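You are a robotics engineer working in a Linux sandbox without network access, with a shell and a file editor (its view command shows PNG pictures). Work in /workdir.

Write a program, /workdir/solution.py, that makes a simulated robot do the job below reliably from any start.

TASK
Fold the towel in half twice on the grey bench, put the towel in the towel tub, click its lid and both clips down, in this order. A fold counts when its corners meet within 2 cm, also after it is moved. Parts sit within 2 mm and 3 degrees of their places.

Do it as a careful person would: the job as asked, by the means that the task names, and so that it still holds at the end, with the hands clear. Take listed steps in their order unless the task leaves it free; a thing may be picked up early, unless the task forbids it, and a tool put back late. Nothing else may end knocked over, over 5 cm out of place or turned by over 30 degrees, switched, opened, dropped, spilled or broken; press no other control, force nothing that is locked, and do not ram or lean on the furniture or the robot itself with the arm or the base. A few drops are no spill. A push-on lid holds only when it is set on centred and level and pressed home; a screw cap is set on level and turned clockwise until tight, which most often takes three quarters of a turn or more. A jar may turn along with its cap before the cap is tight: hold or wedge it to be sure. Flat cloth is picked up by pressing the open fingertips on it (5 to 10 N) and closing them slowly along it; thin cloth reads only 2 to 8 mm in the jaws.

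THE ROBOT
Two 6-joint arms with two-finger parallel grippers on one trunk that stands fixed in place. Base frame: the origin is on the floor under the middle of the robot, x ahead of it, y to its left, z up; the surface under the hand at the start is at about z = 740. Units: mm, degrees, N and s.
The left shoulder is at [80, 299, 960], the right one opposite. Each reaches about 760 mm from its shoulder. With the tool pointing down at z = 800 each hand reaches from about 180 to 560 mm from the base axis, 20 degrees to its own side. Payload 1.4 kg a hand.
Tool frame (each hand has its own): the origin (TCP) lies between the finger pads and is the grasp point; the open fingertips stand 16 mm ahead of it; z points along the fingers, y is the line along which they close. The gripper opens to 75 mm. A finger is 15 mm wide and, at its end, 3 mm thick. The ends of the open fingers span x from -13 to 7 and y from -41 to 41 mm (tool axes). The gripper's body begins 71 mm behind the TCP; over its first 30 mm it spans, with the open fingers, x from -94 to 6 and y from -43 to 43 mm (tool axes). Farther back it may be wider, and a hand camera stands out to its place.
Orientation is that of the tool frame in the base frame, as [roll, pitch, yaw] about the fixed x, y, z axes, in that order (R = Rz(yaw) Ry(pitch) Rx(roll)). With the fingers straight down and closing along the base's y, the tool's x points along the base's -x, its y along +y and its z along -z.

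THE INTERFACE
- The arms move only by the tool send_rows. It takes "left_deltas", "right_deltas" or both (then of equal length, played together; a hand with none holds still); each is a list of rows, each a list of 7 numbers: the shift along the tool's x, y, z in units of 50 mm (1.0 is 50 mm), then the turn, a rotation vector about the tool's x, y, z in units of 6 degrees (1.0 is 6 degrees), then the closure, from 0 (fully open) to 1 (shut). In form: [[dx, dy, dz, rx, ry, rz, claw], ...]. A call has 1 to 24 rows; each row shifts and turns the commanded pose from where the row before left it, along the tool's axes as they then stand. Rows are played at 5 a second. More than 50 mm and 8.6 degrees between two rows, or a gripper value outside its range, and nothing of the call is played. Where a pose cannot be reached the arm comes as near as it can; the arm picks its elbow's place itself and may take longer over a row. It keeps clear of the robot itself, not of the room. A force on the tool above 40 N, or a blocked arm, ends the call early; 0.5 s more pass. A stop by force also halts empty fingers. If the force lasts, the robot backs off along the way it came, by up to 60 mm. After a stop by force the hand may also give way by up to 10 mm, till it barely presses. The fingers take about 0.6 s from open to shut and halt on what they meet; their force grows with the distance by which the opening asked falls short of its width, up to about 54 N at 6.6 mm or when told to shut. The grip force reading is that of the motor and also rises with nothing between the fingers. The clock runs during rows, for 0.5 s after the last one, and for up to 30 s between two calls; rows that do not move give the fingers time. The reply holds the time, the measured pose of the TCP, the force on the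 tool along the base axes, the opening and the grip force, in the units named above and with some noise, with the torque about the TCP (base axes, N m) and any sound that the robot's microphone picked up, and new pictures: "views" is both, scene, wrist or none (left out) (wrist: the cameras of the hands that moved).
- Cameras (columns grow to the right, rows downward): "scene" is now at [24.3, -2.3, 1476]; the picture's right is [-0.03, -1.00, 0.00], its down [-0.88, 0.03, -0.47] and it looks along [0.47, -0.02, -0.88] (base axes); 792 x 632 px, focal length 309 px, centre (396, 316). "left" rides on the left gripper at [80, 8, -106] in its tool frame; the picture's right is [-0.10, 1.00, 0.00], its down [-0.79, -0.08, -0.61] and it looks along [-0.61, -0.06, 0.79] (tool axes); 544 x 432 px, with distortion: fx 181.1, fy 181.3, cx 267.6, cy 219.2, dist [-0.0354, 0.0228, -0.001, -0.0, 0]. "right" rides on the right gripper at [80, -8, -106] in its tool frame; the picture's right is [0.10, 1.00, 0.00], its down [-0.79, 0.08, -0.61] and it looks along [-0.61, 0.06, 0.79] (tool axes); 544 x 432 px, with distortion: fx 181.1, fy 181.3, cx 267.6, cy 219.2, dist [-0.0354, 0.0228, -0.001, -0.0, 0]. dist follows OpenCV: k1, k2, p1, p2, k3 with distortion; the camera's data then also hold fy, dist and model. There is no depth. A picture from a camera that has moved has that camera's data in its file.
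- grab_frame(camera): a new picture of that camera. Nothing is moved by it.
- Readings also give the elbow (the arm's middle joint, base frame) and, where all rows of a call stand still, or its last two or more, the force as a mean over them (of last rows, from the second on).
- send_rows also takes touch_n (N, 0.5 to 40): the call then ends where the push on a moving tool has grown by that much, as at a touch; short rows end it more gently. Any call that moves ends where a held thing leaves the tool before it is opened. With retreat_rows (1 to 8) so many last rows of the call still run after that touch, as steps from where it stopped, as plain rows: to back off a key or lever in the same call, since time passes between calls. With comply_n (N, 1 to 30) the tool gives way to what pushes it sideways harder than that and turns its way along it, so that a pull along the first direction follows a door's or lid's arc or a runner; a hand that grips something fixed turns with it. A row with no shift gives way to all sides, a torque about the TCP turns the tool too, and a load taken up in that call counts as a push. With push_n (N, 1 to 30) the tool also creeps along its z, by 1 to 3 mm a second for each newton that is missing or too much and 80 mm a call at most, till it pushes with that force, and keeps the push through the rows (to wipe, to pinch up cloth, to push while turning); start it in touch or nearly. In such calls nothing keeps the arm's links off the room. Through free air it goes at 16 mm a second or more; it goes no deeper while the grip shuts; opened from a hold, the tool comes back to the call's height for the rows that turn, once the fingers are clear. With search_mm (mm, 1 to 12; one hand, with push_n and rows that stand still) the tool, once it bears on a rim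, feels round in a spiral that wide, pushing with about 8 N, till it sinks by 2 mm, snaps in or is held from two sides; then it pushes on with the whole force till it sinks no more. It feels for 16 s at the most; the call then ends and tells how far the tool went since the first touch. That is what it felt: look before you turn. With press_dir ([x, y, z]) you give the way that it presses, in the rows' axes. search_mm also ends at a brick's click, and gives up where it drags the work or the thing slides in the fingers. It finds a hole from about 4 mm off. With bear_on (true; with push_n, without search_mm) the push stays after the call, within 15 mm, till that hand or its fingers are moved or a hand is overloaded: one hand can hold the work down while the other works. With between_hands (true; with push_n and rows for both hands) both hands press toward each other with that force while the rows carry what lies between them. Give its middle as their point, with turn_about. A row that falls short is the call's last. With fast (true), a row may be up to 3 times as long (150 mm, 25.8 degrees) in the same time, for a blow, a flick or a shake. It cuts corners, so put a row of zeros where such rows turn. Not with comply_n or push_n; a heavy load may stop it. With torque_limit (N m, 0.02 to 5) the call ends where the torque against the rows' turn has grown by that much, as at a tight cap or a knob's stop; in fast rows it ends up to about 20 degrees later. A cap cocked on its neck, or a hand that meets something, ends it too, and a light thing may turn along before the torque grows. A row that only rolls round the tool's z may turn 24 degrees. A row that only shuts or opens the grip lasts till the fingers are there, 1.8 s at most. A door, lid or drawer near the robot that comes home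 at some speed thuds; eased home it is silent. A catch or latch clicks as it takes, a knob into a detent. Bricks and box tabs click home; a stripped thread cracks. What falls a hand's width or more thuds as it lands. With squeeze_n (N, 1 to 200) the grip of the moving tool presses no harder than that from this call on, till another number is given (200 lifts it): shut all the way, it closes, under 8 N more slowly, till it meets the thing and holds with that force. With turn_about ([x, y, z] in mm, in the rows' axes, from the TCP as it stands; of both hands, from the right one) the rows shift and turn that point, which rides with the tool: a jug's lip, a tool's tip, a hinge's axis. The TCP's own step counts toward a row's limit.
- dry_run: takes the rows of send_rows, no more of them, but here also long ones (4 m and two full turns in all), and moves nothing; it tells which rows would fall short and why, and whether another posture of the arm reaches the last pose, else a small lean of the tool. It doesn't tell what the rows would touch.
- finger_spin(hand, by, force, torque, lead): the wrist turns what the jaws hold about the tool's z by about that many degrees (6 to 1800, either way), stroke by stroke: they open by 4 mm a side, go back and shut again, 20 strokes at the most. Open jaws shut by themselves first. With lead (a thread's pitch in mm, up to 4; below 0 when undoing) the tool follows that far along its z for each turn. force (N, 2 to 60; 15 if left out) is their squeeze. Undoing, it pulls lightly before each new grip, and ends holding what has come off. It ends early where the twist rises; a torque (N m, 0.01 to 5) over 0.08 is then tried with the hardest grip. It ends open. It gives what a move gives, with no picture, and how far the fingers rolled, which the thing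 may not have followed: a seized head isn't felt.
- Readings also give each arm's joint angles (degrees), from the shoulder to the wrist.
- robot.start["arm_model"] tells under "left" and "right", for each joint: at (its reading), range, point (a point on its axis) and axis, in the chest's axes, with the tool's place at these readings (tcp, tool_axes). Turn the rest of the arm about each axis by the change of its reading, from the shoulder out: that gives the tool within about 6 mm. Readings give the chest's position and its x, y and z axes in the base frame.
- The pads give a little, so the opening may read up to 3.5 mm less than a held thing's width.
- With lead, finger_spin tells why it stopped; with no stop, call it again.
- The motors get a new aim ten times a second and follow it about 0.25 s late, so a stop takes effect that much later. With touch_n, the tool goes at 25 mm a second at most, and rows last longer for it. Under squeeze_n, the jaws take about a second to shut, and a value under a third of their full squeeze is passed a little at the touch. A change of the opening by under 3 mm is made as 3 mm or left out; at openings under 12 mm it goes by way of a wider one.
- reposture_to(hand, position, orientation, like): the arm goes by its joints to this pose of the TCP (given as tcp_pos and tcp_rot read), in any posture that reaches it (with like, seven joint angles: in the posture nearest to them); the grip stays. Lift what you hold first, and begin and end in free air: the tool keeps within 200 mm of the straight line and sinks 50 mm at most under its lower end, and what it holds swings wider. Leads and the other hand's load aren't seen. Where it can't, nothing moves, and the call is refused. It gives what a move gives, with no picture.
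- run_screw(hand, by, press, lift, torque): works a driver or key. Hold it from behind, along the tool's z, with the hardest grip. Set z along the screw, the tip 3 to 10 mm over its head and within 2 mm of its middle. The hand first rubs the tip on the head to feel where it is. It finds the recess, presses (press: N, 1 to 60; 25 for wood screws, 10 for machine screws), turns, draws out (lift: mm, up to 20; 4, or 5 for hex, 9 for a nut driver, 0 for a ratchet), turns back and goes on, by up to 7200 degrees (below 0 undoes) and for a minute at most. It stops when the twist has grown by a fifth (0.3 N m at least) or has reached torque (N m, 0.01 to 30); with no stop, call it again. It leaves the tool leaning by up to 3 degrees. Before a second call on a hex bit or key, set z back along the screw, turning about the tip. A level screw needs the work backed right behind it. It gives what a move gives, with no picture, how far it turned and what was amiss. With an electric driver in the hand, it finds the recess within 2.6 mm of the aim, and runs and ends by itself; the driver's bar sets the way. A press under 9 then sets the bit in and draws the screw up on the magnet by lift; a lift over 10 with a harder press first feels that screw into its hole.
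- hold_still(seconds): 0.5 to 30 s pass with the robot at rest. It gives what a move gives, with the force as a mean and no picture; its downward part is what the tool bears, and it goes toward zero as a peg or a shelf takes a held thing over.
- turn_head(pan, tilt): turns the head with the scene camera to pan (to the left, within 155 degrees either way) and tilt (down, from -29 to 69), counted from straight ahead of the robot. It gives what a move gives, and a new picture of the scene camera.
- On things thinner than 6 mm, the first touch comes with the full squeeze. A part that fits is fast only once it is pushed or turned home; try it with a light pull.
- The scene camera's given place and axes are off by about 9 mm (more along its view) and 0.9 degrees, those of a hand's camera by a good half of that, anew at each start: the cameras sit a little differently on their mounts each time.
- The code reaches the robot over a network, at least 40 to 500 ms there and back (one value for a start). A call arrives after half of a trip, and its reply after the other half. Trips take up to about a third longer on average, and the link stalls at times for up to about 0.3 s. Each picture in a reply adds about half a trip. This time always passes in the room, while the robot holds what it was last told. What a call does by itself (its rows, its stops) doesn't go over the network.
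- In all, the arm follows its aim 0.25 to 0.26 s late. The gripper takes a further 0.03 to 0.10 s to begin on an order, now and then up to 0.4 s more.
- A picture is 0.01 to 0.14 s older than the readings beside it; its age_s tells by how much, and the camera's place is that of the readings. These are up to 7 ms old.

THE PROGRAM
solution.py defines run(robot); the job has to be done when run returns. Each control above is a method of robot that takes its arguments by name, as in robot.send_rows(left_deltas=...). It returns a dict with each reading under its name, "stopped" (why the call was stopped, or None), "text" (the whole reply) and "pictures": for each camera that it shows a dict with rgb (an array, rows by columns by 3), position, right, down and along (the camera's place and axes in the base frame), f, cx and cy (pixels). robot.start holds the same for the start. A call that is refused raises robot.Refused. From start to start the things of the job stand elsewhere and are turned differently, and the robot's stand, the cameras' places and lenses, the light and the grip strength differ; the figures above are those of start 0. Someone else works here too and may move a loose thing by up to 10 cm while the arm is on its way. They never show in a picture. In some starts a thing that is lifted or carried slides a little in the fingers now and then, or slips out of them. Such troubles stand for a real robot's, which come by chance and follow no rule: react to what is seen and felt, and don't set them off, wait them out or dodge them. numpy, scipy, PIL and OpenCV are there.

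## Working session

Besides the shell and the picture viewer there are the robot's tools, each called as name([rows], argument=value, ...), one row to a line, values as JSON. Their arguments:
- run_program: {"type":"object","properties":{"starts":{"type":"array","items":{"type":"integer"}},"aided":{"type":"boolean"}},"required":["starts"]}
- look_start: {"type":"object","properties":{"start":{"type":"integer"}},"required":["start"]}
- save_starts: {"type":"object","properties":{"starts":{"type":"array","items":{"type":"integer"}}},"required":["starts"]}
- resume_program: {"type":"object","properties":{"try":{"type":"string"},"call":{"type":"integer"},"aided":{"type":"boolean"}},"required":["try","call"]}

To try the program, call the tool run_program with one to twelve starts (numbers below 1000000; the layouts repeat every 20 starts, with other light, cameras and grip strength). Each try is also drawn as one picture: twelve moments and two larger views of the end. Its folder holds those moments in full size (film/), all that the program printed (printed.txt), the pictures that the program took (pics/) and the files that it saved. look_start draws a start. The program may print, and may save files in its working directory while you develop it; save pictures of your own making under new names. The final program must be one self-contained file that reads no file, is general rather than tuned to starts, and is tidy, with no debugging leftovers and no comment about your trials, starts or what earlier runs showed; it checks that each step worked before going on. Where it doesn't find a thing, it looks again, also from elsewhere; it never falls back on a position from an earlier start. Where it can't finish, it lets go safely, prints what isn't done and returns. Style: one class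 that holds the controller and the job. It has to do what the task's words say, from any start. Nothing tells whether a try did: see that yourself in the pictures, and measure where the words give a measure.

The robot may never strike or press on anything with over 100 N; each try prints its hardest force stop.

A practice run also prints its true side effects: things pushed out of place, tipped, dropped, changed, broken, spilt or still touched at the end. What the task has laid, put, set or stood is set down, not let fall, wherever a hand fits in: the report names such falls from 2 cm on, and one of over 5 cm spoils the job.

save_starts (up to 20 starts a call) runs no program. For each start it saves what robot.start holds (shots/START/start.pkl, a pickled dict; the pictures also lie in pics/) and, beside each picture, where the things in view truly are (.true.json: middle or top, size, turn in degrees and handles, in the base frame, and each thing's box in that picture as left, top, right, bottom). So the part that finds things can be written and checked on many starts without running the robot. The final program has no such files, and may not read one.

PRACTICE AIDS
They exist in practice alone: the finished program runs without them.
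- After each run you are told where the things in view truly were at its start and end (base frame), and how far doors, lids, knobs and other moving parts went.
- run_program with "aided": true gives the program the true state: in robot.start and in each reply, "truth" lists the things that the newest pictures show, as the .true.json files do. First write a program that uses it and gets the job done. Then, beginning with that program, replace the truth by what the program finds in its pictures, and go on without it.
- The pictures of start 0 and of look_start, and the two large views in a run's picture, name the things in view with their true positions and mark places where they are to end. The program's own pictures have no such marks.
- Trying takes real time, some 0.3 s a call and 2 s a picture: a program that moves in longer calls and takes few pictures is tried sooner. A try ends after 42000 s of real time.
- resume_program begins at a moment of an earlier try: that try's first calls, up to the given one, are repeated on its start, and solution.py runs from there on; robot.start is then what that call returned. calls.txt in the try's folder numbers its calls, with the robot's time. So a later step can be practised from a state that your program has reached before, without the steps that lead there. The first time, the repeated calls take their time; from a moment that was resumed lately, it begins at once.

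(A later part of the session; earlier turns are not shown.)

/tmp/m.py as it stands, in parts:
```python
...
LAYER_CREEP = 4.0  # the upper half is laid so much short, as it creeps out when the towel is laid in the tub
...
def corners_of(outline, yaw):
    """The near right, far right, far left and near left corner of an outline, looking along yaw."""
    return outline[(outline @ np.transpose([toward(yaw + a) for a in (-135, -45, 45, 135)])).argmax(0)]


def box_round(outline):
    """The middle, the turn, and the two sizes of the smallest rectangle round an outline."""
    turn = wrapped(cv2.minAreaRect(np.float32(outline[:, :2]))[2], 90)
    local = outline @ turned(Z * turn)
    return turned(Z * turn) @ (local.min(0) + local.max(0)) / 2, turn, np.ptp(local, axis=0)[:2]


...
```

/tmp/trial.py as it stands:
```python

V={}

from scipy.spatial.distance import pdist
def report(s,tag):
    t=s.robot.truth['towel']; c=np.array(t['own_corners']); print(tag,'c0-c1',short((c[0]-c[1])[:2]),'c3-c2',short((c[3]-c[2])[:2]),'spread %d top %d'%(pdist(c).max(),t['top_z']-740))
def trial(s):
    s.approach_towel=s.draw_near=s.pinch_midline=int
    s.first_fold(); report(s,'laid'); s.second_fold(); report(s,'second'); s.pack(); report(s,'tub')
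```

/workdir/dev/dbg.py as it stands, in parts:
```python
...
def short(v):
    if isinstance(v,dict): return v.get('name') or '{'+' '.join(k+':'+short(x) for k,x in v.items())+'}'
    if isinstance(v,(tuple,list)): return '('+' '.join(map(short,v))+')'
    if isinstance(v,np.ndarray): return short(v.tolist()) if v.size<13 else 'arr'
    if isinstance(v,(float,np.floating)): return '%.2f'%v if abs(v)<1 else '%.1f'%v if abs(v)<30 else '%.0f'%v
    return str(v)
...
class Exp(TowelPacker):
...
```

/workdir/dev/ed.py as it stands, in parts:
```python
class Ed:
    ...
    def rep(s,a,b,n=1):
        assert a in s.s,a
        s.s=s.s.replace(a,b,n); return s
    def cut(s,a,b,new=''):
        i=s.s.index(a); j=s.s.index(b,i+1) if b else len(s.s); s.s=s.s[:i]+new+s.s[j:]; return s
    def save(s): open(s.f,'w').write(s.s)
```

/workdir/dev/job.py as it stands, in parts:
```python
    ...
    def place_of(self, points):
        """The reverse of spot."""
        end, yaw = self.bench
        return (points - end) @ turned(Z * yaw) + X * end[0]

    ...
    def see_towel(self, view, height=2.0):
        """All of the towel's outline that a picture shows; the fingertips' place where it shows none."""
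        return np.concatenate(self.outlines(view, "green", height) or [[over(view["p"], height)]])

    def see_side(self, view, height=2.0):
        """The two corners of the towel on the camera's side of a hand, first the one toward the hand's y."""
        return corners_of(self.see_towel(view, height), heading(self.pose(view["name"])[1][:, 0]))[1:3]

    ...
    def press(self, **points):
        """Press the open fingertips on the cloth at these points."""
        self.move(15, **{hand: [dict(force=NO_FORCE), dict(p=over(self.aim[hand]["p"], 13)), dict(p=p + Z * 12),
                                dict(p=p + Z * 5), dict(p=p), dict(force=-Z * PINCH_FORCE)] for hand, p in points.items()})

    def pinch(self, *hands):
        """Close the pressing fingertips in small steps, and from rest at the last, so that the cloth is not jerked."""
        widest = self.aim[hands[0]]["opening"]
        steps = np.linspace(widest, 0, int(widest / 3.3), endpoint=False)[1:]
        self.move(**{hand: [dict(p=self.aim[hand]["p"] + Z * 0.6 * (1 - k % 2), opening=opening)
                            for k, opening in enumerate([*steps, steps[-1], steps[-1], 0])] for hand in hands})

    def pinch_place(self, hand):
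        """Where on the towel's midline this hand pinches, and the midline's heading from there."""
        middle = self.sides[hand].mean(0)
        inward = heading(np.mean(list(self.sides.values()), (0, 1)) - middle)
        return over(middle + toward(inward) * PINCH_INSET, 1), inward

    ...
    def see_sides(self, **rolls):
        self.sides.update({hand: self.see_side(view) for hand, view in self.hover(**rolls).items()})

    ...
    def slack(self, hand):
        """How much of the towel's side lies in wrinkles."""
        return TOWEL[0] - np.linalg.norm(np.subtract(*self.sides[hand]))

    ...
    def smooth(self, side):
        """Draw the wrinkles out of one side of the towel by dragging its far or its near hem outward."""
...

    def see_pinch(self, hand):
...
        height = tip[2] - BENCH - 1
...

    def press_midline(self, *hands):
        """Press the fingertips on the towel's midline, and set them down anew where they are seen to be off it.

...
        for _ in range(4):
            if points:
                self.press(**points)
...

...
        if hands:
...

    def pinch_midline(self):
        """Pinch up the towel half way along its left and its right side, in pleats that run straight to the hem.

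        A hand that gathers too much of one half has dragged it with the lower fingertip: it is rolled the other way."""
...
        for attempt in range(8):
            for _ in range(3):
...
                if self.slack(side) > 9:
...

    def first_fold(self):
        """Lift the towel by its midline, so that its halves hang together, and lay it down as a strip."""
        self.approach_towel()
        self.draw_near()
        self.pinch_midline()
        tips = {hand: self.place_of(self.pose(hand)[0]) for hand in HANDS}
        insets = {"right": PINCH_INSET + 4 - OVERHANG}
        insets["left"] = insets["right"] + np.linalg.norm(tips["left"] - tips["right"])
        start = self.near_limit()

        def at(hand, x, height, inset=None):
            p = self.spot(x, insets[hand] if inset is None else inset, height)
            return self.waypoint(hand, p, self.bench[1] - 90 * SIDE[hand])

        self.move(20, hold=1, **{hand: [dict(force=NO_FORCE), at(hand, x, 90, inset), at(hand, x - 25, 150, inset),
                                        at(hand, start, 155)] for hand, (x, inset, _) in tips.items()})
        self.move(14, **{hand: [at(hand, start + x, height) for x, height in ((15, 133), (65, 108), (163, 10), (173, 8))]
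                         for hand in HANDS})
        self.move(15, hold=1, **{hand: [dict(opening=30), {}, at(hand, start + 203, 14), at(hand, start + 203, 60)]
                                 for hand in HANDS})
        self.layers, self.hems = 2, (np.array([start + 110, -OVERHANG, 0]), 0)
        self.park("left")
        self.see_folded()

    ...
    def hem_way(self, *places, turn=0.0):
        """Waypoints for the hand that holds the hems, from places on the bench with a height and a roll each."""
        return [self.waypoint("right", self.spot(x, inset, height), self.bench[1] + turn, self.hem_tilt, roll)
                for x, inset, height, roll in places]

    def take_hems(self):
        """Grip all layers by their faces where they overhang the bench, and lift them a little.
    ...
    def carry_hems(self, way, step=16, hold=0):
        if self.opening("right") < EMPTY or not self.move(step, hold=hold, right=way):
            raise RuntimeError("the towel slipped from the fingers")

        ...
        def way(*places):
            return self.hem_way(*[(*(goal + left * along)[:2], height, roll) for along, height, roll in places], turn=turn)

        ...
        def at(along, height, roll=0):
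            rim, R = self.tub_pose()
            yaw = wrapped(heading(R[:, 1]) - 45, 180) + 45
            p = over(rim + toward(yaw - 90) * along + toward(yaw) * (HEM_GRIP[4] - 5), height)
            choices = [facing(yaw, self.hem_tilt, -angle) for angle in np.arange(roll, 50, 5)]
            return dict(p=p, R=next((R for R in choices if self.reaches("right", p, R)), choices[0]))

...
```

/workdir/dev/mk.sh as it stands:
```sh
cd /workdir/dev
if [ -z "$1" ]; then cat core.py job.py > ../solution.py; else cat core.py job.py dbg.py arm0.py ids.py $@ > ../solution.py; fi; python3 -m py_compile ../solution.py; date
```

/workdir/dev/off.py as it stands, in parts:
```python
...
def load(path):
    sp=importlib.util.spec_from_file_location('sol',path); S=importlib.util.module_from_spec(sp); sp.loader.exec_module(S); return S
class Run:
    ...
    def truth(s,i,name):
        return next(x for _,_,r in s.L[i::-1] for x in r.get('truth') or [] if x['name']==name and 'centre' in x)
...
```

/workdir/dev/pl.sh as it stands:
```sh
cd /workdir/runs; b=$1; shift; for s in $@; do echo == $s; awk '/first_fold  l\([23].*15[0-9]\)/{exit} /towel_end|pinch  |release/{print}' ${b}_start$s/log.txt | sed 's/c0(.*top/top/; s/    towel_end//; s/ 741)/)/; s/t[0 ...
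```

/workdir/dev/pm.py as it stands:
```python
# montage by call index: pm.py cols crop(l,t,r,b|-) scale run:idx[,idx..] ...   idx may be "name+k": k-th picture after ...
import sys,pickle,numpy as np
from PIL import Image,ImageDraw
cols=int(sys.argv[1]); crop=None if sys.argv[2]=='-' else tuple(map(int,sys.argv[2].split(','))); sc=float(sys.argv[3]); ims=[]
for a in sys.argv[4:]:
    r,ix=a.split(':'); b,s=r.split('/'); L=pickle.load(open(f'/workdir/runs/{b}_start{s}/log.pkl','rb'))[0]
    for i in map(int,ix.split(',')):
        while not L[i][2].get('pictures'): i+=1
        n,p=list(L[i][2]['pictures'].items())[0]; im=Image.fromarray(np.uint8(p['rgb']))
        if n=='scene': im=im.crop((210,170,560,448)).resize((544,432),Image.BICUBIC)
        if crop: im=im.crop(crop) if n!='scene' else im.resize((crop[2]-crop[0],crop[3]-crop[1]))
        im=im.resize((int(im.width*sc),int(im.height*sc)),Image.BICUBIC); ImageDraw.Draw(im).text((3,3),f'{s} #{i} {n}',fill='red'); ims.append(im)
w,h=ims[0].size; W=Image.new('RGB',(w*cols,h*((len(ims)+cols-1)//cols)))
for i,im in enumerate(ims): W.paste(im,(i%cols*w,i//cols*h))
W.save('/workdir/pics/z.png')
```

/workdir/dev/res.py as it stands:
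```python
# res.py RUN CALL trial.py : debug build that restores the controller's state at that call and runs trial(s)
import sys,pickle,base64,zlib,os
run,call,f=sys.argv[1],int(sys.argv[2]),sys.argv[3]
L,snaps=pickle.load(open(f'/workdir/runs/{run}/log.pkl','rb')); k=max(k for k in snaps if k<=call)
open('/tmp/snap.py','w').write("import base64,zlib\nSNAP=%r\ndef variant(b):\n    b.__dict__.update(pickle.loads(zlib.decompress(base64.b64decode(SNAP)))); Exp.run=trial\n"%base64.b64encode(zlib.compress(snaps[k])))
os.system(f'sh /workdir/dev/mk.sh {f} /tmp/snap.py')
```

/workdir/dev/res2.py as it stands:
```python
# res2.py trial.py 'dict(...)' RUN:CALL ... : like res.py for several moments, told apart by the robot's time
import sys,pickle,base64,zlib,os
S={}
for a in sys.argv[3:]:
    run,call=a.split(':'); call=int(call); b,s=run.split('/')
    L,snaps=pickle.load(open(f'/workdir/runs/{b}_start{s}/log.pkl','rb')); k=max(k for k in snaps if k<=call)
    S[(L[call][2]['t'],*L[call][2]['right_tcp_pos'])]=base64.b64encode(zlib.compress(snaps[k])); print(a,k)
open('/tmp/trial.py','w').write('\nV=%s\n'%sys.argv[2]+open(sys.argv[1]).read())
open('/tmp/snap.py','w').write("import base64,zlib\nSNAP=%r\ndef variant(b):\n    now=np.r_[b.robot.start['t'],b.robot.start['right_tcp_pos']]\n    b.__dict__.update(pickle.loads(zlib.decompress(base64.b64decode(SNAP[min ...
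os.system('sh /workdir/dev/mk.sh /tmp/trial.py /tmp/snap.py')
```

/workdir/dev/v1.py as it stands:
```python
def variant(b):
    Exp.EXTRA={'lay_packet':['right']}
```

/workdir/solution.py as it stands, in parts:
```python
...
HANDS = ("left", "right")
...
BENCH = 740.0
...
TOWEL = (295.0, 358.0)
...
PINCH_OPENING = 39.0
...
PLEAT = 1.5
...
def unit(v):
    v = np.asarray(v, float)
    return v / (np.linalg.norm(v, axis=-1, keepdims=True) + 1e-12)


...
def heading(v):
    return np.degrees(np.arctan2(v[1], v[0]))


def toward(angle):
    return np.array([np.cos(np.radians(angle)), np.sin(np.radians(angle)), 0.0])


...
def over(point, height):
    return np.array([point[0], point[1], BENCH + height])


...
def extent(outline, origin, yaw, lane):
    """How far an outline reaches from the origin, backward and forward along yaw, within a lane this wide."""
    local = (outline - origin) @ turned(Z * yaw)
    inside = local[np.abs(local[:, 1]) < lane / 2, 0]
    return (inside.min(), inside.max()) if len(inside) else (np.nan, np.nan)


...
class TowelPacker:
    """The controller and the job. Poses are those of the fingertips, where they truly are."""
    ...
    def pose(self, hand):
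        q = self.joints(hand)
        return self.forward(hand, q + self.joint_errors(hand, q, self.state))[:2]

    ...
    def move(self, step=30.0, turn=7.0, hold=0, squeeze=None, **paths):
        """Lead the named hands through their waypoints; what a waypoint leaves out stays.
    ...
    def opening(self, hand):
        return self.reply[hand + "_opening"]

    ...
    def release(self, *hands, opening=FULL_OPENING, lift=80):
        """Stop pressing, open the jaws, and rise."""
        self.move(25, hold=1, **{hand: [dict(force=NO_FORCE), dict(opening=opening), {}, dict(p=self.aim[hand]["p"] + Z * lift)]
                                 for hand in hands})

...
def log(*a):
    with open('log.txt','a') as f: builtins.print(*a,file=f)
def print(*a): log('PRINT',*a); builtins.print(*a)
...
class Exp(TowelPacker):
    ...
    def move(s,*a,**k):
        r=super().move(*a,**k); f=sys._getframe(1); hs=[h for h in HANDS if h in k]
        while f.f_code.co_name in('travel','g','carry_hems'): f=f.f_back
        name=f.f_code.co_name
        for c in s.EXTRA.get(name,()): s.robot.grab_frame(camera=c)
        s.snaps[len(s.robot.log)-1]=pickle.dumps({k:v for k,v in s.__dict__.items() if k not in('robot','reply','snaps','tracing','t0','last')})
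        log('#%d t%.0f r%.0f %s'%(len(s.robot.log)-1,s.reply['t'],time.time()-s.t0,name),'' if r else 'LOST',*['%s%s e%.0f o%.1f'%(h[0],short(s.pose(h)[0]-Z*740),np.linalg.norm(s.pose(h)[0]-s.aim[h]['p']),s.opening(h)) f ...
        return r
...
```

```bash
cd /workdir/dev; cat ed.py off.py; python3 - <<'E'
from ed import *
e=Ed('job.py')
e.cut('    def see_pinch(self, hand):','    def first_fold(self):','''    def see_pinch(self, hand):
        """How long the towel is where the fingertips stand, how far along the hand's y its middle lies from them,
        and how deep a notch its side has there."""
        tip, view = self.pose(hand)[0], self.view(hand)
        height = tip[2] - BENCH - 1
        corners, outline = self.see_side(view, height), self.see_towel(view, height)
        along = heading(corners[0] - corners[1])
        back, forth = extent(outline, tip, along, 12)
        margin = np.fmin.reduce([extent(outline, tip + toward(along) * k, along + 90, 4)[1] for k in range(-20, 21, 2)])
        return forth - back, (back + forth) / 2 - 0.8, (corners.mean(0) - tip) @ toward(along + 90) - margin

    def press_midline(self, *hands):
        """Press the fingertips on the towel's midline, and set them down anew where they are seen to be off it.

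        Gives how long the towel is there."""
        points, seen = {hand: self.pinch_place(hand)[0] for hand in hands}, {}
        for _ in range(4):
            if points:
                self.press(**points)
                seen.update({hand: self.see_pinch(hand) for hand in points})
                points = {hand: over(p + self.aim[hand]["R"][:, 1] * np.clip(seen[hand][1], -20, 20), 1)
                          for hand, p in points.items() if abs(seen[hand][1]) > 1.2 and abs(seen[hand][0] - TOWEL[0]) < 35}
        return {hand: length for hand, (length, _, _) in seen.items()}

    def undo_pinch(self, *hands):
        """Open the fingertips while they still press, which lays their pleats flat, and rise."""
        if hands:
            self.move(**{hand: [dict(opening=opening) for opening in range(5, 56, 5)] for hand in hands})
            self.release(*hands, opening=55, lift=50)

    def pinch_midline(self):
        """Pinch up the towel half way along its left and its right side, in pleats that run straight to the hem.

        A hand that gathers too much of one half has dragged it with the lower fingertip: it is rolled the other way."""
        rolls, free = dict(left=-0.6, right=0.0), list(HANDS)
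        for attempt in range(8):
            for _ in range(3):
                side = max(free, key=self.slack)
                if self.slack(side) > 9:
                    self.undo_pinch(*set(HANDS) - set(free))
                    free = list(HANDS)
                    self.smooth(side)
                    self.see_sides(**rolls)
            lengths = self.press_midline(*free)
            self.pinch(*free)
            for hand, before in lengths.items():
                length, off, notch = self.see_pinch(hand)
                if abs(off) > 7:
                    rolls[hand] = rolls[hand] / 2 - 1.5 * np.sign(off)
                elif self.opening(hand) > PLEAT and before - length < PINCH_OPENING + 4 and abs(off) < 4 and notch < 14 + 2 * attempt:
                    free.remove(hand)
            if not free:
                return
            self.undo_pinch(*free)
            self.see_sides(**{hand: rolls[hand] for hand in free})
        raise RuntimeError("cannot pinch up the middle of the towel")

''').save()
E
sh mk.sh v1.py
cat > m3.py <<'E'
# lane measure of the pinch against the corner measure that was logged
import sys,re,glob,pickle,numpy as np
from off import *
S=load('/workdir/solution.py'); S.log=lambda *a:0; A={}
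for b in sys.argv[1:]:
  for d in sorted(glob.glob(f'/workdir/runs/{b}_start*')):
    R=Run(S,d.split('/')[-1]); L=R.L; txt=open(d+'/log.txt').read(); B=R.b
    k=int(re.search(r'#(\d+) t\d+ r\d+ pinch +l',txt)[1]); o=d[-3:]
    for h in S.HANDS:
        ii=[i for i in range(len(L)) if h in (L[i][2].get('pictures') or {})]
        for i in (max(i for i in ii if i<k),min(i for i in ii if i>k)):
            B.__dict__.update(pickle.loads(R.snaps[max(j for j in R.snaps if j<i)])); R.at(i)
            v=S.TowelPacker.view(B,h,L[i][2]['pictures'][h]); B.view=lambda *a:v
            r=B.see_pinch(h); tip=B.pose(h)[0]; c=B.see_side(v,tip[2]-741); o+=' | %3.0f %5.1f %4.1f (%3.0f %5.1f)'%(*r,np.linalg.norm(c[0]-c[1]),(c.mean(0)-tip)@S.unit(c[0]-c[1])-.8)
    print(o)
E
python3 m3.py 042 034
```

```text
class Ed:
    def __init__(s,f): s.f='/workdir/dev/'+f; s.s=open(s.f).read()
    def rep(s,a,b,n=1):
        assert a in s.s,a
        s.s=s.s.replace(a,b,n); return s
    def cut(s,a,b,new=''):
        i=s.s.index(a); j=s.s.index(b,i+1) if b else len(s.s); s.s=s.s[:i]+new+s.s[j:]; return s
    def save(s): open(s.f,'w').write(s.s)
import pickle,numpy as np,sys,importlib.util
np.set_printoptions(precision=1,suppress=True,linewidth=200)
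def load(path):
    sp=importlib.util.spec_from_file_location('sol',path); S=importlib.util.module_from_spec(sp); sp.loader.exec_module(S); return S
class Run:
    def __init__(s,S,d):
        s.L,s.snaps=pickle.load(open(f'/workdir/runs/{d}/log.pkl','rb')); s.start=s.L[0][2]; s.Refused=Exception; s.b=S.TowelPacker(s)
    def at(s,i):
        s.b.reply=next(r for n,_,r in s.L[i::-1] if n!='grab_frame')
    def view(s,i,name=None):
        s.at(i); P=s.L[i][2]['pictures']; name=name or list(P)[0]; return s.b.view(name,P[name])
    def truth(s,i,name):
        return next(x for _,_,r in s.L[i::-1] for x in r.get('truth') or [] if x['name']==name and 'centre' in x)
    def corners(s,i): return np.array(s.truth(i,'towel')['own_corners'])
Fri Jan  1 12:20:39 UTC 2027
160 | 299  -0.4  4.6 (293  -0.5) | 261   0.6  8.1 (254  -0.3) | 294  -0.2  2.9 (295   0.4) | 261  -0.1  5.6 (261   0.0)
161 | 299  -0.4  4.1 (293   0.1) | 262  -0.0  9.7 (255  -0.1) | 295   0.2  3.0 (295   0.6) | 261   0.7  8.3 (260   0.6)
163 | 293   0.5  5.1 (287   0.2) | 259  -0.6 20.4 (251  -1.7) | 295  -0.0  3.5 (297   0.6) | 258  -0.3  5.7 (260  -0.6)
165 | 298  -0.3  4.8 (291  -0.3) | 260   0.7  8.3 (253  -0.3) | 294   0.1  3.0 (295   1.2) | 259  -0.3  6.2 (259   0.1)
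166 | 298   0.9  3.6 (294   1.0) | 260  -0.9  3.3 (257  -1.5) | 295  -6.5  2.4 (282   0.4) | 234  -7.8 29.2 (228  -6.9)
168 | 298  -1.5  4.5 (291  -0.9) | 289  12.9 -2.0 (287  13.1) | 294  -0.5  2.8 (295   0.4) | 261  -2.1  9.8 (260  -1.5)
169 | 299   0.2  5.0 (292  -0.2) | 262   0.3 10.4 (253  -0.5) | 294  -1.1  3.3 (296  -0.6) | 257  -0.4  5.9 (258  -0.5)
171 | 298   0.5  4.0 (292   0.2) | 265  -0.7 24.1 (256  -1.3) | 295  -0.2  3.8 (297   0.5) | 264 -18.9  6.9 (265 -18.4)
172 | 298   0.6  4.0 (292   0.8) | 237   9.4 23.8 (220  10.6) | 296  -0.6  4.0 (297   0.8) | 261  -2.6  2.1 (263  -2.5)
175 | 292   0.9  5.0 (287   0.2) | 257  -0.7 12.0 (251  -2.0) | 293  -1.4  3.8 (296  -0.1) | 259  -0.1  6.3 (259  -0.6)
177 | 295  -2.6 -2.9 (288  -1.2) | 257  -5.8 23.3 (249  -3.6) | 293   0.2  3.0 (293   0.7) | 258  -2.1  4.7 (259  -2.1)
178 | 299   1.6  5.1 (293   1.1) | 263   1.5 10.8 (254   0.5) | 294  -0.3  3.7 (295   0.2) | 260  -1.9  6.2 (258  -1.9)
107 | 298  -2.6  2.3 (297  -2.0) | 289   8.4 -0.4 (289   9.9) | 294  -3.0  3.5 (294  -2.2) | 263  -1.1  9.5 (260   0.9)
118 | 299  -3.1  5.7 (291  -2.3) | 265  -1.4  9.4 (257  -0.6) | 295  -1.5  3.4 (296  -0.1) | 263  -1.3  6.5 (263   0.7)
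120 | 299  -1.3  4.4 (293  -0.4) | 268  -2.3  6.3 (261  -1.4) | 294  -0.9  3.0 (295   0.5) | 263  -1.0  5.3 (262   0.7)
122 | 299   0.1  5.1 (293   0.7) | 264  -0.6  8.1 (257   0.8) | 296  -0.3  4.0 (295   0.6) | 263  -0.2  6.2 (263   1.2)
123 | 294  -1.0  4.9 (288  -1.7) | 264   1.0  9.7 (256   0.9) | 294  -2.1  3.5 (297  -1.3) | 276 -11.8 16.1 (276 -12.3)
125 | 298   0.3  4.5 (291   1.1) | 263  -1.0  7.1 (257   0.1) | 296  -0.9  3.3 (298   0.8) | 263  -0.8  6.7 (264   1.1)
126 | 299   0.4  4.2 (293   1.4) | 267  -1.9  5.1 (261  -1.0) | 294  -3.1  3.4 (296  -2.1) | 263  -0.3  4.7 (264   1.5)
129 | 299  -0.6  5.8 (292   0.4) | 265  -0.5  9.6 (257   0.1) | 295   0.2  4.4 (297   0.9) | 263  -1.3  6.2 (263   0.9)
132 | 299   0.1  4.2 (292   1.2) | 270  -2.4 24.3 (263  -1.2) | 295  -0.4  3.4 (297   1.3) | 249   3.4 11.4 (245   6.6)
133 | 298  -3.1  4.0 (293  -2.0) | 264  -2.1  8.6 (258  -1.4) | 294   0.4  3.3 (294   1.4) | 263  -2.4  5.5 (263  -0.8)
135 | 294  -0.6  6.2 (286   0.0) | 264  -0.8 11.2 (253   0.0) | 295  -1.8  4.0 (297  -0.7) | 263  -1.2  7.8 (262   0.3)
137 | 296  -0.5 -2.1 (290   1.5) | 262   0.7  0.6 (257   3.5) | 295  -1.0  3.2 (297   0.4) | 263  -1.3  6.1 (263   0.5)
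```

```bash
cd /workdir/dev; python3 - <<'E'
from ed import *
Ed('job.py').rep('(back + forth) / 2 - 0.8','(back + forth) / 2').save()
E
cat > t_n2.py <<'E'

from scipy.spatial.distance import pdist
def report(s,tag):
    t=s.robot.truth['towel']; c=np.array(t['own_corners']); print(tag,'c0-c1',short((c[0]-c[1])[:2]),'c3-c2',short((c[3]-c[2])[:2]),'spread %d top %d'%(pdist(c).max(),t['top_z']-740))
def trial(s):
    s.approach_towel=s.draw_near=int
    s.sides={h:v.mean(0)+np.outer([1,-1],unit(v[0]-v[1]))*147 for h,v in s.sides.items()}
    def p1(*a): del s.press_midline; return dict(left=298,right=295)
    def p2(*a): del s.pinch
    s.press_midline,s.pinch=p1,p2
    s.first_fold(); report(s,'laid')
    Exp.EXTRA={'trial':['right']}
    x, (ahead, depth) = s.take_hems()
    s.carry_hems(s.hem_way((x, 12, 80, 30), (x, 5, 160, 15), (x, 0, 200, 10), (x, 45, 165, 0)), hold=1)
    outline = s.place_of(s.see_towel(s.view("right")))
    middle, turn, size = box_round(outline[outline[:, 1] > outline[:, 1].max() - 80])
    left = toward(turn + 90)
    goal = middle + toward(turn) * ahead + left * (size[1] / 2 - depth - LAYER_CREEP)
    def way(*places): return s.hem_way(*[(*(goal + left * along)[:2], height, roll) for along, height, roll in places], turn=turn)
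    def tell(tag,h):
        c=s.place_of(np.array(s.robot.truth['towel']['own_corners'],float)); v=s.view('right',s.robot.log[-1][2]['pictures']['right'])
        print(tag,'tip',short(s.place_of(s.pose('right')[0])),'seen',short(corners_of(s.place_of(s.see_towel(v,h)),turn)[3][:2]),'x',short(c[:,0]),'y',short(c[:,1]),'z',short(c[:,2]))
    tell('far',2)
    s.carry_hems(way((-95, 135, -15), (-45, 90, -28), (-30, 60, -30)), hold=1); tell('A0',3)
    s.carry_hems(way((11, 42, -30), (20, 24, -26), (25, 13, -20)), hold=1); tell('over',6)
    s.carry_hems(way((15, 45, -30), (-15, 75, -30), (-30, 60, -30)), hold=1); tell('A1',3)
    s.carry_hems(way((-14, 42, -30), (-5, 24, -26), (0, 13, -20)), hold=1); tell('laid',6)
    s.move(16, right=[dict(opening=16), dict(opening=30), {}, *way((8, 30, -20), (14, 60, -20))],hold=1); tell('free',4)
E
python3 res2.py t_n2.py '{}' 042/163:18 042/177:17 042/172:17 042/171:19 042/168:17
```

```text
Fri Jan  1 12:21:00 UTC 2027
042/163:18 18
042/177:17 17
042/172:17 17
042/171:19 19
042/168:17 17
```

resume_program(try="042_start177", call=17, aided=true)

```text
start 177: the program ran to its end; ended at 225 s after 91 calls; force stops 0; side effects: none; picture: runs/045_start177/film.png
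truly, at the start (base frame, mm): towel middle [428.0, -167.0, 742.0], its own corners [[268.0, -328.0, 743.0], [547.0, -357.0, 741.0], [594.0, -9.0, 741.0], [301.0, 23.0, 741.0]], 94% lying open; grey bench top [469.0, 250.0, 740.0], turned -90.0 degrees; towel tub top [607.0, 186.0, 744.0], turned -84.0 degrees; towel tub middle [607.0, 186.0, 769.0], turned -84.0 degrees; blue tub lid middle [346.0, 156.0, 758.0], turned -89.0 degrees; crumpled t-shirt middle [372.0, 445.0, 770.0], its own corners (two of the hem, then the upper outer ends) [[295.0, 465.0, 742.0], [361.0, 416.0, 744.0], [360.0, 359.0, 741.0], [317.0, 534.0, 741.0]], the middle of its top edge [471.0, 420.0, 749.0], 18% lying open; right tub clip middle [349.0, 23.0, 754.0], turned to 99.9 degrees (shut 0.0, open 100.0); left tub clip middle [343.0, 288.0, 754.0], turned to 99.9 degrees (shut 0.0, open 100.0); folded orange t-shirt middle [372.0, 735.0, 771.0], turned -89.0 degrees; folded orange t-shirt middle [381.0, 728.0, 750.0], turned -91.0 degrees
truly, at the end (base frame, mm): towel middle [404.0, -259.0, 746.0], its own corners [[328.0, -195.0, 750.0], [328.0, -191.0, 751.0], [342.0, -179.0, 741.0], [331.0, -191.0, 741.0]], 25% lying open; grey bench top [469.0, 250.0, 740.0], turned -90.0 degrees; towel tub top [607.0, 186.0, 744.0], turned -84.0 degrees; towel tub middle [607.0, 186.0, 769.0], turned -84.0 degrees; blue tub lid middle [346.0, 156.0, 758.0], turned -89.0 degrees; right tub clip middle [349.0, 23.0, 754.0], turned to 99.9 degrees (shut 0.0, open 100.0); crumpled t-shirt middle [372.0, 445.0, 770.0], its own corners (two of the hem, then the upper outer ends) [[295.0, 465.0, 742.0], [361.0, 416.0, 744.0], [360.0, 359.0, 741.0], [317.0, 534.0, 741.0]], the middle of its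 top edge [471.0, 420.0, 749.0], 18% lying open; folded orange t-shirt middle [372.0, 735.0, 771.0], turned -89.0 degrees; folded orange t-shirt middle [381.0, 728.0, 750.0], turned -91.0 degrees; left tub clip middle [343.0, 288.0, 754.0], turned to 99.9 degrees (shut 0.0, open 100.0)
truly, parts that move: right tub clip turns from 0 (shut) to 100 (open) degrees: 99.9 at the start, 99.9 to 99.9 on the way, 99.9 at the end; left tub clip turns from 0 (shut) to 100 (open) degrees: 99.9 at the start, 99.9 to 99.9 on the way, 99.9 at the end
laid c0-c1 (-2.0 -2.0) c3-c2 (-12.0 -12.0) spread 360 top 16
far tip (392 44 161) seen (319 195) x (337 340 336 324) y (44 40 221 208) z (182 181 1.0 1.0)
A0 tip (385 160 57) seen (318 202) x (329 332 336 325) y (183 181 221 208) z (66 67 1.0 1.0)
over tip (384 213 13.2) seen (331 228) x (326 330 336 325) y (236 234 223 210) z (23.0 26.0 1.0 1.0)
A1 tip (386 161 58) seen (319 203) x (328 331 336 325) y (174 173 222 209) z (72 74 1.0 1.0)
laid tip (384 189 12.6) seen (319 206) x (326 331 338 327) y (195 199 224 211) z (25.0 33 1.0 1.0)
free tip (382 201 56) seen (322 210) x (325 325 339 328) y (212 216 228 216) z (10.0 11.0 1.0 1.0)
```

resume_program(try="042_start172", call=17, aided=true)

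```text
start 172: the program ran to its end; ended at 157 s after 50 calls; force stops 0; side effects: none; picture: runs/046_start172/film.png
truly, at the start (base frame, mm): towel middle [360.0, -105.0, 742.0], its own corners [[204.0, -270.0, 743.0], [483.0, -292.0, 741.0], [522.0, 57.0, 741.0], [228.0, 82.0, 741.0]], 94% lying open; grey bench top [469.0, 350.0, 740.0], turned -90.0 degrees; towel tub top [602.0, 313.0, 744.0], turned -81.0 degrees; towel tub middle [602.0, 313.0, 769.0], turned -81.0 degrees; blue tub lid middle [350.0, 229.0, 758.0], turned -92.0 degrees; crumpled t-shirt middle [372.0, 545.0, 770.0], its own corners (two of the hem, then the upper outer ends) [[295.0, 565.0, 742.0], [361.0, 516.0, 744.0], [360.0, 459.0, 741.0], [317.0, 634.0, 741.0]], the middle of its top edge [471.0, 520.0, 749.0], 18% lying open; right tub clip middle [345.0, 97.0, 754.0], turned to 99.9 degrees (shut 0.0, open 100.0); left tub clip middle [355.0, 362.0, 754.0], turned to 99.9 degrees (shut 0.0, open 100.0); folded orange t-shirt middle [372.0, 835.0, 771.0], turned -89.0 degrees; folded orange t-shirt middle [381.0, 828.0, 750.0], turned -91.0 degrees
truly, at the end (base frame, mm): towel middle [413.0, -144.0, 744.0], its own corners [[340.0, -66.0, 742.0], [344.0, -61.0, 742.0], [345.0, -70.0, 741.0], [339.0, -71.0, 742.0]], 26% lying open; grey bench top [469.0, 350.0, 740.0], turned -90.0 degrees; towel tub top [602.0, 313.0, 744.0], turned -81.0 degrees; towel tub middle [602.0, 313.0, 769.0], turned -81.0 degrees; blue tub lid middle [287.0, 289.0, 758.0], turned -91.0 degrees; crumpled t-shirt middle [372.0, 545.0, 770.0], its own corners (two of the hem, then the upper outer ends) [[295.0, 565.0, 742.0], [361.0, 516.0, 744.0], [360.0, 459.0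, 741.0], [317.0, 634.0, 741.0]], the middle of its top edge [471.0, 520.0, 749.0], 18% lying open; right tub clip middle [283.0, 156.0, 754.0], turned to 99.9 degrees (shut 0.0, open 100.0); left tub clip middle [290.0, 421.0, 754.0], turned to 99.9 degrees (shut 0.0, open 100.0); folded orange t-shirt middle [372.0, 835.0, 771.0], turned -89.0 degrees; folded orange t-shirt middle [381.0, 828.0, 750.0], turned -91.0 degrees
truly, parts that move: right tub clip turns from 0 (shut) to 100 (open) degrees: 99.9 at the start, 99.9 to 99.9 on the way, 99.9 at the end; left tub clip turns from 0 (shut) to 100 (open) degrees: 99.9 at the start, 99.9 to 99.9 on the way, 99.9 at the end
laid c0-c1 (-1.0 1.0) c3-c2 (-6.0 -1.0) spread 358 top 13
far tip (401 45 167) seen (327 213) x (344 346 336 330) y (55 53 235 232) z (176 179 1.0 2.0)
A0 tip (397 176 61) seen (324 220) x (345 347 336 330) y (222 216 235 232) z (51 51 1.0 2.0)
over tip (397 228 17.1) seen (336 247) x (334 336 335 330) y (260 259 237 235) z (17.0 20.0 1.0 2.0)
A1 tip (394 176 58) seen (325 221) x (331 333 335 330) y (194 194 237 235) z (64 67 1.0 2.0)
laid tip (396 204 16.7) seen (325 228) x (336 340 336 330) y (211 213 240 238) z (34 39 1.0 2.0)
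free tip (396 216 57) seen (331 237) x (330 334 336 330) y (243 248 240 238) z (2.0 2.0 1.0 2.0)
```

```bash
cd /workdir/dev; for r in 045_start177 046_start172; do grep -E "see_pinch|pinch |release|drag_towel.*\| d" ../runs/$r/log.txt | sed 's/ t[0-9]* r[0-9]*//; s/ x[0-9]* c0.*//; s/see_pinch //' | tr -s ' ' | tr '\n' ';' | cut -c1-2200; echo; grep -E "trial" ../runs/$r/log.txt | cut -d' ' -f1 | tr '\n' ' '; echo; done; python3 - <<'E'
import re,os
a=[]
for r in('045/177','046/172'):
    k=re.findall(r'#(\d+) t\d+ r\d+ trial',open('/workdir/runs/%s_start%s/log.txt'%tuple(r.split('/'))).read()); a.append(r+':'+','.join(k))
os.system('python3 pm.py 6 60,0,484,340 0.7 '+' '.join(a))
E
```

```text
 (left (257 -4.9 23.3) 1.9); (right (258 -1.3 5.2) 1.9);#3 undo_pinch l(459 -46 1.9) e2 o54.6 | d 259 260 356 356;#4 release l(459 -44 50) e3 o54.8 | d 259 268 355 355;#8 undo_pinch r(449 -319 4.3) e17 o54.6 | d 276 270 356 357;#9 release r(412 -317 28.3) e31 o55.0 | d 291 269 353 357;#11 drag_towel r(585 -119 11.1) e24 o75.0 | d 294 267 354 348;#12 drag_towel r(411 -315 48) e30 o75.0 | d 295 259 356 355;#17 drag_towel l(346 -87 29.2) e2 o74.8 | d 292 288 357 354;#26 drag_towel l(305 -82 9.7) e31 o75.0 | d 293 288 345 355;#27 drag_towel l(458 -27.7 51) e27 o75.0 | d 293 288 344 355; (left (290 4.0 -24.9) 39); (right (268 21.7 8.5) 39); (left (292 0.16 -18.7) 39); (right (262 17.5 6.0) 39); (right (263 19.4 4.4) 39); (right (270 24.7 4.8) 39);#42 pinch l(428 -14.6 0.51) e12 o1.9 r(351 -295 2.3) e9 o0.0 | d 292 242 303 357; (left (245 -6.7 -3.8) 1.9); (right (293 16.8 -10.2) 0.00);#45 undo_pinch l(429 -17.6 0.95) e9 o54.6 r(362 -293 4.4) e20 o54.6 | d 287 257 311 355;#46 release l(431 -21.0 44) e9 o54.6 r(340 -298 45) e7 o54.8 | d 284 269 311 357;#51 drag_towel r(534 -170 23.3) e8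 o74.5 | d 292 291 333 356; (left (288 2.2 -31) 39); (right (293 -2.7 3.0) 39); (left (288 0.50 -31) 39); (right (293 1.4 2.3) 39); (right (293 -0.80 2.5) 39);#65 pinch l(454 -56 1.1) e1 o1.9 r(374 -292 2.5) e3 o1.9 | d 260 266 340 356; (left (259 -1.4 -2.5) 1.9); (right (262 -1.8 3.1) 1.9);

#79 #82 #84 #86 #88 #90 
 (left (237 10.2 23.8) 1.8); (right (261 -1.8 2.1) 1.8);#3 undo_pinch l(390 17.1 3.0) e5 o54.7 | d 263 261 355 351;#4 release l(387 21.2 49) e4 o54.7 | d 263 267 355 352;#7 undo_pinch r(358 -263 2.6) e7 o54.2 | d 282 270 354 355;#8 release r(364 -263 50) e3 o54.6 | d 283 270 356 355;#10 drag_towel l(538 -58 26.2) e6 o74.9 | d 291 288 350 356;#16 drag_towel r(574 -66 26.9) e5 o75.0 | d 290 291 352 357; (left (291 0.95 5.2) 39); (right (291 0.76 4.6) 38);#24 pinch l(473 23.0 2.1) e3 o1.8 r(428 -257 1.3) e1 o1.9 | d 258 259 356 356; (left (260 -1.7 4.2) 1.8); (right (260 -0.86 7.3) 1.9);

#38 #41 #43 #45 #47 #49 
```

View /workdir/pics/z.png

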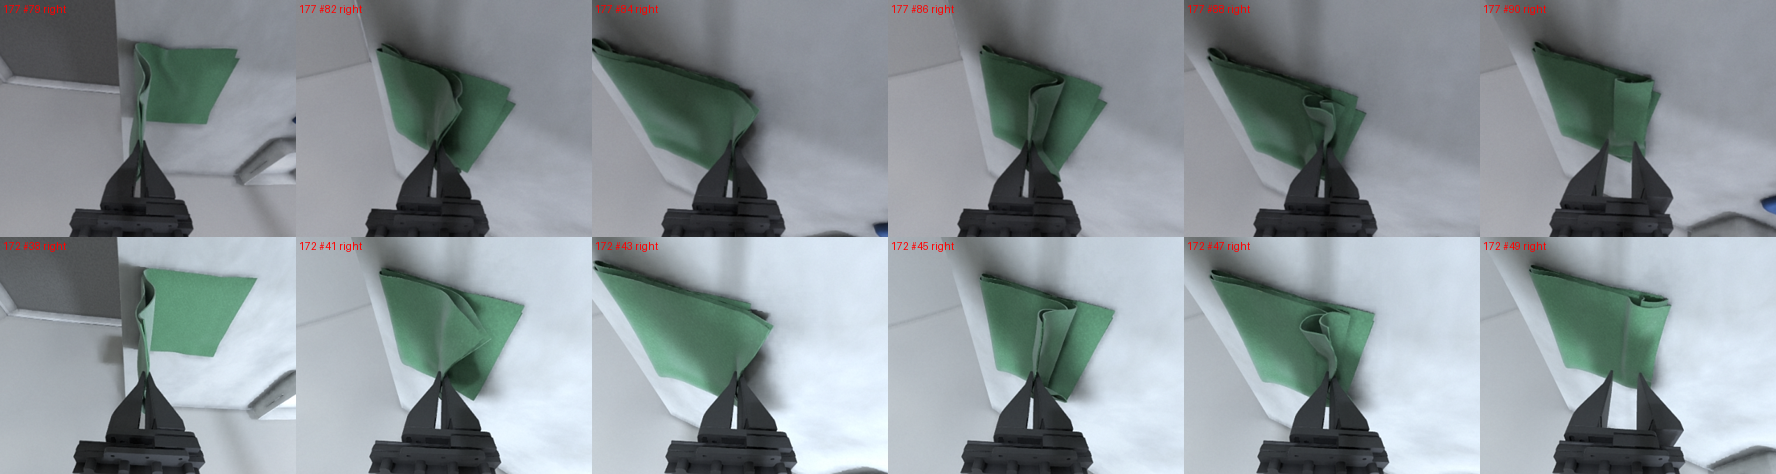

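```bash
cd /workdir/dev; sed -n 1,48p ../runs/045_start177/log.txt | grep -v see_ | cut -c1-170; python3 - <<'E'
import pickle,numpy as np
L=pickle.load(open('/workdir/runs/045_start177/log.pkl','rb'))[0]
for i in (4,5,7,8,9,10,11,12,13):
    r=L[i][2]
    if 'right_tcp_pos' in r: print(i,r['right_tcp_pos'],r['right_tcp_rot'],r['right_wrist_force'],r['right_joint angles'])
E
```

```text
#3 t44 r42 undo_pinch  l(459 -46 1.9) e2 o54.6 | d 259 260 356 356 x445 c0(313 -348 744) c3(316 8.0 741) top 759 tub(607 186 769 -84 0)
#4 t47 r65 release  l(459 -44 50) e3 o54.8 | d 259 268 355 355 x446 c0(313 -348 744) c3(313 7.0 741) top 759
#5 t48 r80 hover  l(453 -47 49) e2 o38.9 | 
   >> 7 ["right hand out of reach: row 1 (row 1: the arm can't take that pose from this posture; short by 0.0 mm and 4.0 degre"]
#8 t53 r119 undo_pinch  r(449 -319 4.3) e17 o54.6 | d 276 270 356 357 x452 c0(305 -348 744) c3(312 8.0 741) top 754
#9 t56 r137 release  r(412 -317 28.3) e31 o55.0 | d 291 269 353 357 x455 c0(290 -341 744) c3(313 12.0 741) top 754
#10 t60 r147 drag_towel  l(424 92 110) e2 o38.9 r(529 -120 54) e26 o75.0 | 
#11 t65 r183 drag_towel  r(585 -119 11.1) e24 o75.0 | d 294 267 354 348 x455 c0(345 -333 744) c3(378 20.0 741) top 756
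#12 t67 r199 drag_towel  r(411 -315 48) e30 o75.0 | d 295 259 356 355 x456 c0(342 -335 744) c3(378 20.0 741) top 758
#13 t72 r208 hover  l(465 -47 54) e3 o38.9 r(415 -317 34) e24 o39.1 | 
#16 t76 r220 drag_towel  l(397 -95 68) e4 o74.8 r(384 -456 89) e29 o39.1 | 
#17 t81 r242 drag_towel  l(346 -87 29.2) e2 o74.8 | d 292 288 357 354 x461 c0(309 -331 744) c3(329 26.0 741) top 749
#18 t83 r244 drag_towel  l(506 -35 73) e3 o74.8 | 
#19 t86 r252 hover  l(487 -35 56) e6 o38.4 r(457 -309 32) e25 o39.1 | 
#22 t91 r262 drag_towel  l(345 -103 68) e4 o75.0 r(426 -449 88) e29 o39.1 | 
   >> 23 ["left hand out of reach: row 13 (row 13: the arm would meet the robot's body; short by 3.0 mm and 0.0 degrees)"]
   >> 24 ["left hand out of reach: row 1 (row 1: the arm would meet the robot's body; short by 18.0 mm and 2.0 degrees)"]
   >> 25 ["left hand out of reach: row 1 (row 1: the arm would meet the robot's body; short by 4.0 mm and 1.0 degrees)"]
#26 t97 r300 drag_towel  l(305 -82 9.7) e31 o75.0 | d 293 288 345 355 x457 c0(258 -306 744) c3(301 37 742) top 752
#27 t99 r308 drag_towel  l(458 -27.7 51) e27 o75.0 | d 293 288 344 355 x457 c0(257 -305 744) c3(301 37 742) top 752
#28 t103 r317 hover  l(439 -24.4 32) e27 o39.3 r(431 -304 33) e25 o39.1 | 
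#31 t107 r350 press  l(425 -15.1 0.22) e11 o39.3 r(406 -290 2.5) e7 o38.9 | d 268 281 343 357 x454 c0(256 -304 744) c3(300 37 741) top 761
#34 t111 r397 press  l(423 -11.2 -0.19) e17 o39.3 r(387 -291 2.4) e8 o38.9 | d 262 278 338 358 x452 c0(244 -297 744) c3(300 37 741) top 762
#37 t115 r444 press  r(372 -292 2.2) e11 o38.9 | d 266 279 331 356 x453 c0(226 -286 744) c3(299 37 741) top 760
#39 t118 r485 press  r(359 -292 2.1) e17 o38.9 | d 273 278 323 357 x455 c0(208 -273 744) c3(299 37 741) top 760
4 [441.6, -312.3, 758.1] [-177.8, -0.5, -84.5] [1.4, -1.0, 8.0] [5.0, 38.1, 0.0, 107.9, 31.8, 90.4, -90.5]
5 [441.6, -312.3, 758.1] [-177.8, -0.5, -84.5] [1.2, 0.7, 8.1] [5.0, 38.1, 0.0, 107.9, 31.8, 90.4, -90.5]
7 [443.3, -312.7, 760.6] [-177.6, -0.7, -84.6] [0.2, -0.2, 0.9] [5.0, 37.9, 0.0, 107.6, 32.0, 90.6, -90.5]
8 [456.0, -309.6, 760.5] [-171.5, -2.1, -83.8] [1.1, 0.5, 17.7] [5.8, 36.4, 0.0, 111.7, 23.4, 92.0, -90.6]
9 [421.3, -308.5, 783.9] [-178.5, -0.4, -84.1] [0.7, -0.2, 0.1] [5.9, 31.6, 0.0, 111.8, 35.1, 90.4, -90.0]
10 [528.0, -104.2, 809.1] [178.2, 26.0, 175.5] [4.8, 1.8, 0.4] [24.0, 46.7, 0.0, 79.4, 30.0, 100.4, 25.9]
11 [582.8, -102.7, 766.2] [178.5, 27.0, 175.7] [-0.2, -0.1, 0.4] [21.9, 62.4, 0.0, 60.1, 32.4, 100.2, 23.6]
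12 [415.8, -306.4, 803.9] [179.4, 25.5, 176.1] [5.4, 0.0, -1.7] [-1.1, 19.0, 0.0, 127.1, 8.4, 90.6, 2.6]
13 [424.6, -308.2, 789.8] [-178.1, -0.1, -87.0] [0.1, 0.1, 1.4] [5.7, 31.4, 0.0, 110.5, 36.2, 90.2, -87.3]
```

```bash
cd /workdir/dev; python3 - <<'E'
import pickle,numpy as np
np.set_printoptions(precision=2,suppress=True,linewidth=200)
L=pickle.load(open('/workdir/runs/045_start177/log.pkl','rb'))[0]
for i,h in ((3,'left'),(7,'right'),(8,'right'),(9,'right'),(23,'left'),(24,'left'),(25,'left'),(26,'left')):
    r=L[i][2]; rows=np.array(L[i][1][h+'_deltas'])
    print(i,r['t'],r['stopped'],[l for l in r['text'].split('\n') if not l.startswith(('left_','right_','chest','t:','head'))],r[h+'_tcp_pos'],r[h+'_wrist_force'],r[h+'_opening'],len(rows)); print((rows[:3]*[50,50,50,6,6,6,1]))
E
grep -h ">>" ../runs/0[234]*/log.txt | grep -v "heard" | sed 's/[0-9.]\+/N/g' | cut -c1-150 | sort | uniq -c | sort -rn | head -20
```

```text
3 44.2 None ["left joints allow a turn about the tool's z of: [70.0, -160.0]"] [457.1, -45.1, 761.1] [1.4, -1.3, 7.5] 54.6 11
[[ 0.   -0.    0.   -0.   -0.    0.    0.93]
 [ 0.   -0.    0.    0.    0.   -0.    0.87]
 [ 0.   -0.    0.    0.    0.   -0.    0.8 ]]
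7 50.5 None ["right hand out of reach, approached as far as the arm can: row 1 (row 1: the arm can't take that pose from this posture; short by 0.0 mm and 4.0 degrees)", "right joints allow a turn about the tool's z of: [220.0, -20.0]"] [443.3, -312.7, 760.6] [0.2, -0.2, 0.9] 5.7 11
[[ 0.   -0.   -0.   -0.   -0.    0.    0.93]
 [-0.   -0.    0.   -0.    0.   -0.    0.87]
 [-0.   -0.    0.   -0.    0.   -0.    0.8 ]]
8 53.2 None ["right joints allow a turn about the tool's z of: [220.0, -20.0]"] [456.0, -309.6, 760.5] [1.1, 0.5, 17.7] 54.6 10
[[-6.22 18.42 19.94 -3.49 -2.24 -0.21  0.87]
 [ 0.    0.    0.    0.    0.    0.    0.8 ]
 [ 0.    0.    0.    0.    0.    0.    0.73]]
9 55.8 None ["right joints allow a turn about the tool's z of: [220.0, -20.0]"] [421.3, -308.5, 783.9] [0.7, -0.2, 0.1] 55.0 9
[[ 1.41 -3.86 -4.3   0.78  0.51 -0.02  0.27]
 [ 1.44 -3.88 -4.31  0.78  0.51 -0.01  0.27]
 [ 1.47 -3.88 -4.32  0.78  0.51 -0.    0.27]]
23 94.2 None ["left hand out of reach, approached as far as the arm can: row 13 (row 13: the arm would meet the robot's body; short by 3.0 mm and 0.0 degrees)", "left joints allow a turn about the tool's z of: [180.0, 0.0]"] [309.6, -104.5, 763.7] [0.6, 0.8, 5.9] 75.0 18
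[[ 3.83  0.06 11.3   0.   -0.   -0.    0.  ]
 [ 3.82  0.05 11.29  0.   -0.   -0.    0.  ]
 [ 3.81  0.04 11.29  0.   -0.   -0.    0.  ]]
24 95.1 None ["left hand out of reach, approached as far as the arm can: row 1 (row 1: the arm would meet the robot's body; short by 18.0 mm and 2.0 degrees)", "left joints allow a turn about the tool's z of: [180.0, 0.0]"] [309.7, -104.5, 763.7] [2.5, -0.2, 4.0] 75.0 5
[[ 12.96  10.54   7.88  -2.09   0.93   0.89   0.  ]
 [-12.85  -4.63  -3.77   0.99  -2.31  -0.9    0.  ]
 [ -3.15  -0.02  -9.39  -0.     0.     0.     0.  ]]
25 96.0 None ["left hand out of reach, approached as far as the arm can: row 1 (row 1: the arm would meet the robot's body; short by 4.0 mm and 1.0 degrees)", "left joints allow a turn about the tool's z of: [180.0, 0.0]"] [309.6, -104.4, 763.7] [2.3, -2.6, 4.8] 75.0 4
[[ 0.22  5.57  4.47 -1.09 -1.39  0.02  0.  ]
 [-3.15 -0.02 -9.39 -0.    0.    0.    0.  ]
 [-3.16 -0.02 -9.39 -0.    0.    0.    0.  ]]
26 97.3 None ["left joints allow a turn about the tool's z of: [180.0, -60.0]"] [297.8, -83.0, 767.8] [1.2, -1.6, -0.6] 75.0 3
[[-2.86  5.27 -4.93 -1.22 -0.59 -0.08  0.  ]
 [-3.16 -0.02 -9.39 -0.    0.    0.    0.  ]
 [-3.16 -0.03 -9.39 -0.    0.    0.    0.  ]]
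     39    >> N ['stopped in row N (right hand): the held thing left the tool']
     23    >> N ["left hand out of reach: row N (row N: the arm would meet the robot's body; short by N mm and N degrees)"]
     16    >> N ['stopped in row N (left hand): the held thing left the tool']
      3    >> N ['right hand out of reach: row N (row N: the arm would meet the other arm; short by N mm and N degrees)']
      2    >> N ['stopped in row N (left hand): the force on the tool passed its limit at N N (the readings are from after the stop); the commanded pose is no
      2    >> N ['right hand out of reach: row N (row N: joint N at its end (N is at the shoulder); short by N mm and N degrees)']
      1    >> N ['right hand out of reach: row N (row N: joint N at its end (N is at the shoulder); short by N mm and N degrees']
      1    >> N ["right hand out of reach: row N (row N: the arm can't take that pose from this posture; short by N mm and N degre"]
```

```bash
cd /workdir/dev; sed -n '/def see_left_end/,/def turn_packet/p;/def second_fold/,/self.layers, self.hems = 4/p' job_035.py | head -40; python3 - <<'E'
import re,os,glob
a=[]
for d in sorted(glob.glob('/workdir/runs/035_*')):
    k=re.findall(r'#(\d+) t\d+ r\d+ (?:second_fold|see_left_end|aim)',open(d+'/log.txt').read())
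    if len(k)>2: a.append('035/'+d[-3:]+':'+k[1])
os.system('python3 pm.py 6 60,0,484,340 0.65 '+' '.join(a))
E
```

```text
    def second_fold(self):
        """Lift the strip's right end, which draws its left end near, and lay the one on the other."""
        x, (ahead, depth) = self.take_hems()
        self.carry_hems(self.hem_way((x, 12, 80, 30), (x, 5, 160, 15), (x, 0, 200, 10), (x, 45, 165, 0),
                                     (x, 105, 135, -15), (x, 150, 95, -27)), hold=1)
        outline = self.place_of(self.see_towel(self.view("right")))
        middle, turn, size = box_round(outline[outline[:, 1] > outline[:, 1].max() - 55])
        left, short = toward(turn + 90), depth + 1 - LAYER_CREEP * self.tub_lie()[1]
        goal = middle + toward(turn) * ahead + left * (size[1] / 2 - short)

        def way(*places):
            return self.hem_way(*[(*(goal + left * along)[:2], height, roll) for along, height, roll in places], turn=turn)

        self.carry_hems(way((-14, 42, -30), (-5, 24, -26), (0, 13, -20)), hold=1)
        self.move(16, right=[dict(opening=16), dict(opening=30), {}, *way((8, 30, -20), (14, 60, -20))])
        self.layers, self.hems = 4, (goal - left * (PACKET_LENGTH - depth), turn)
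```

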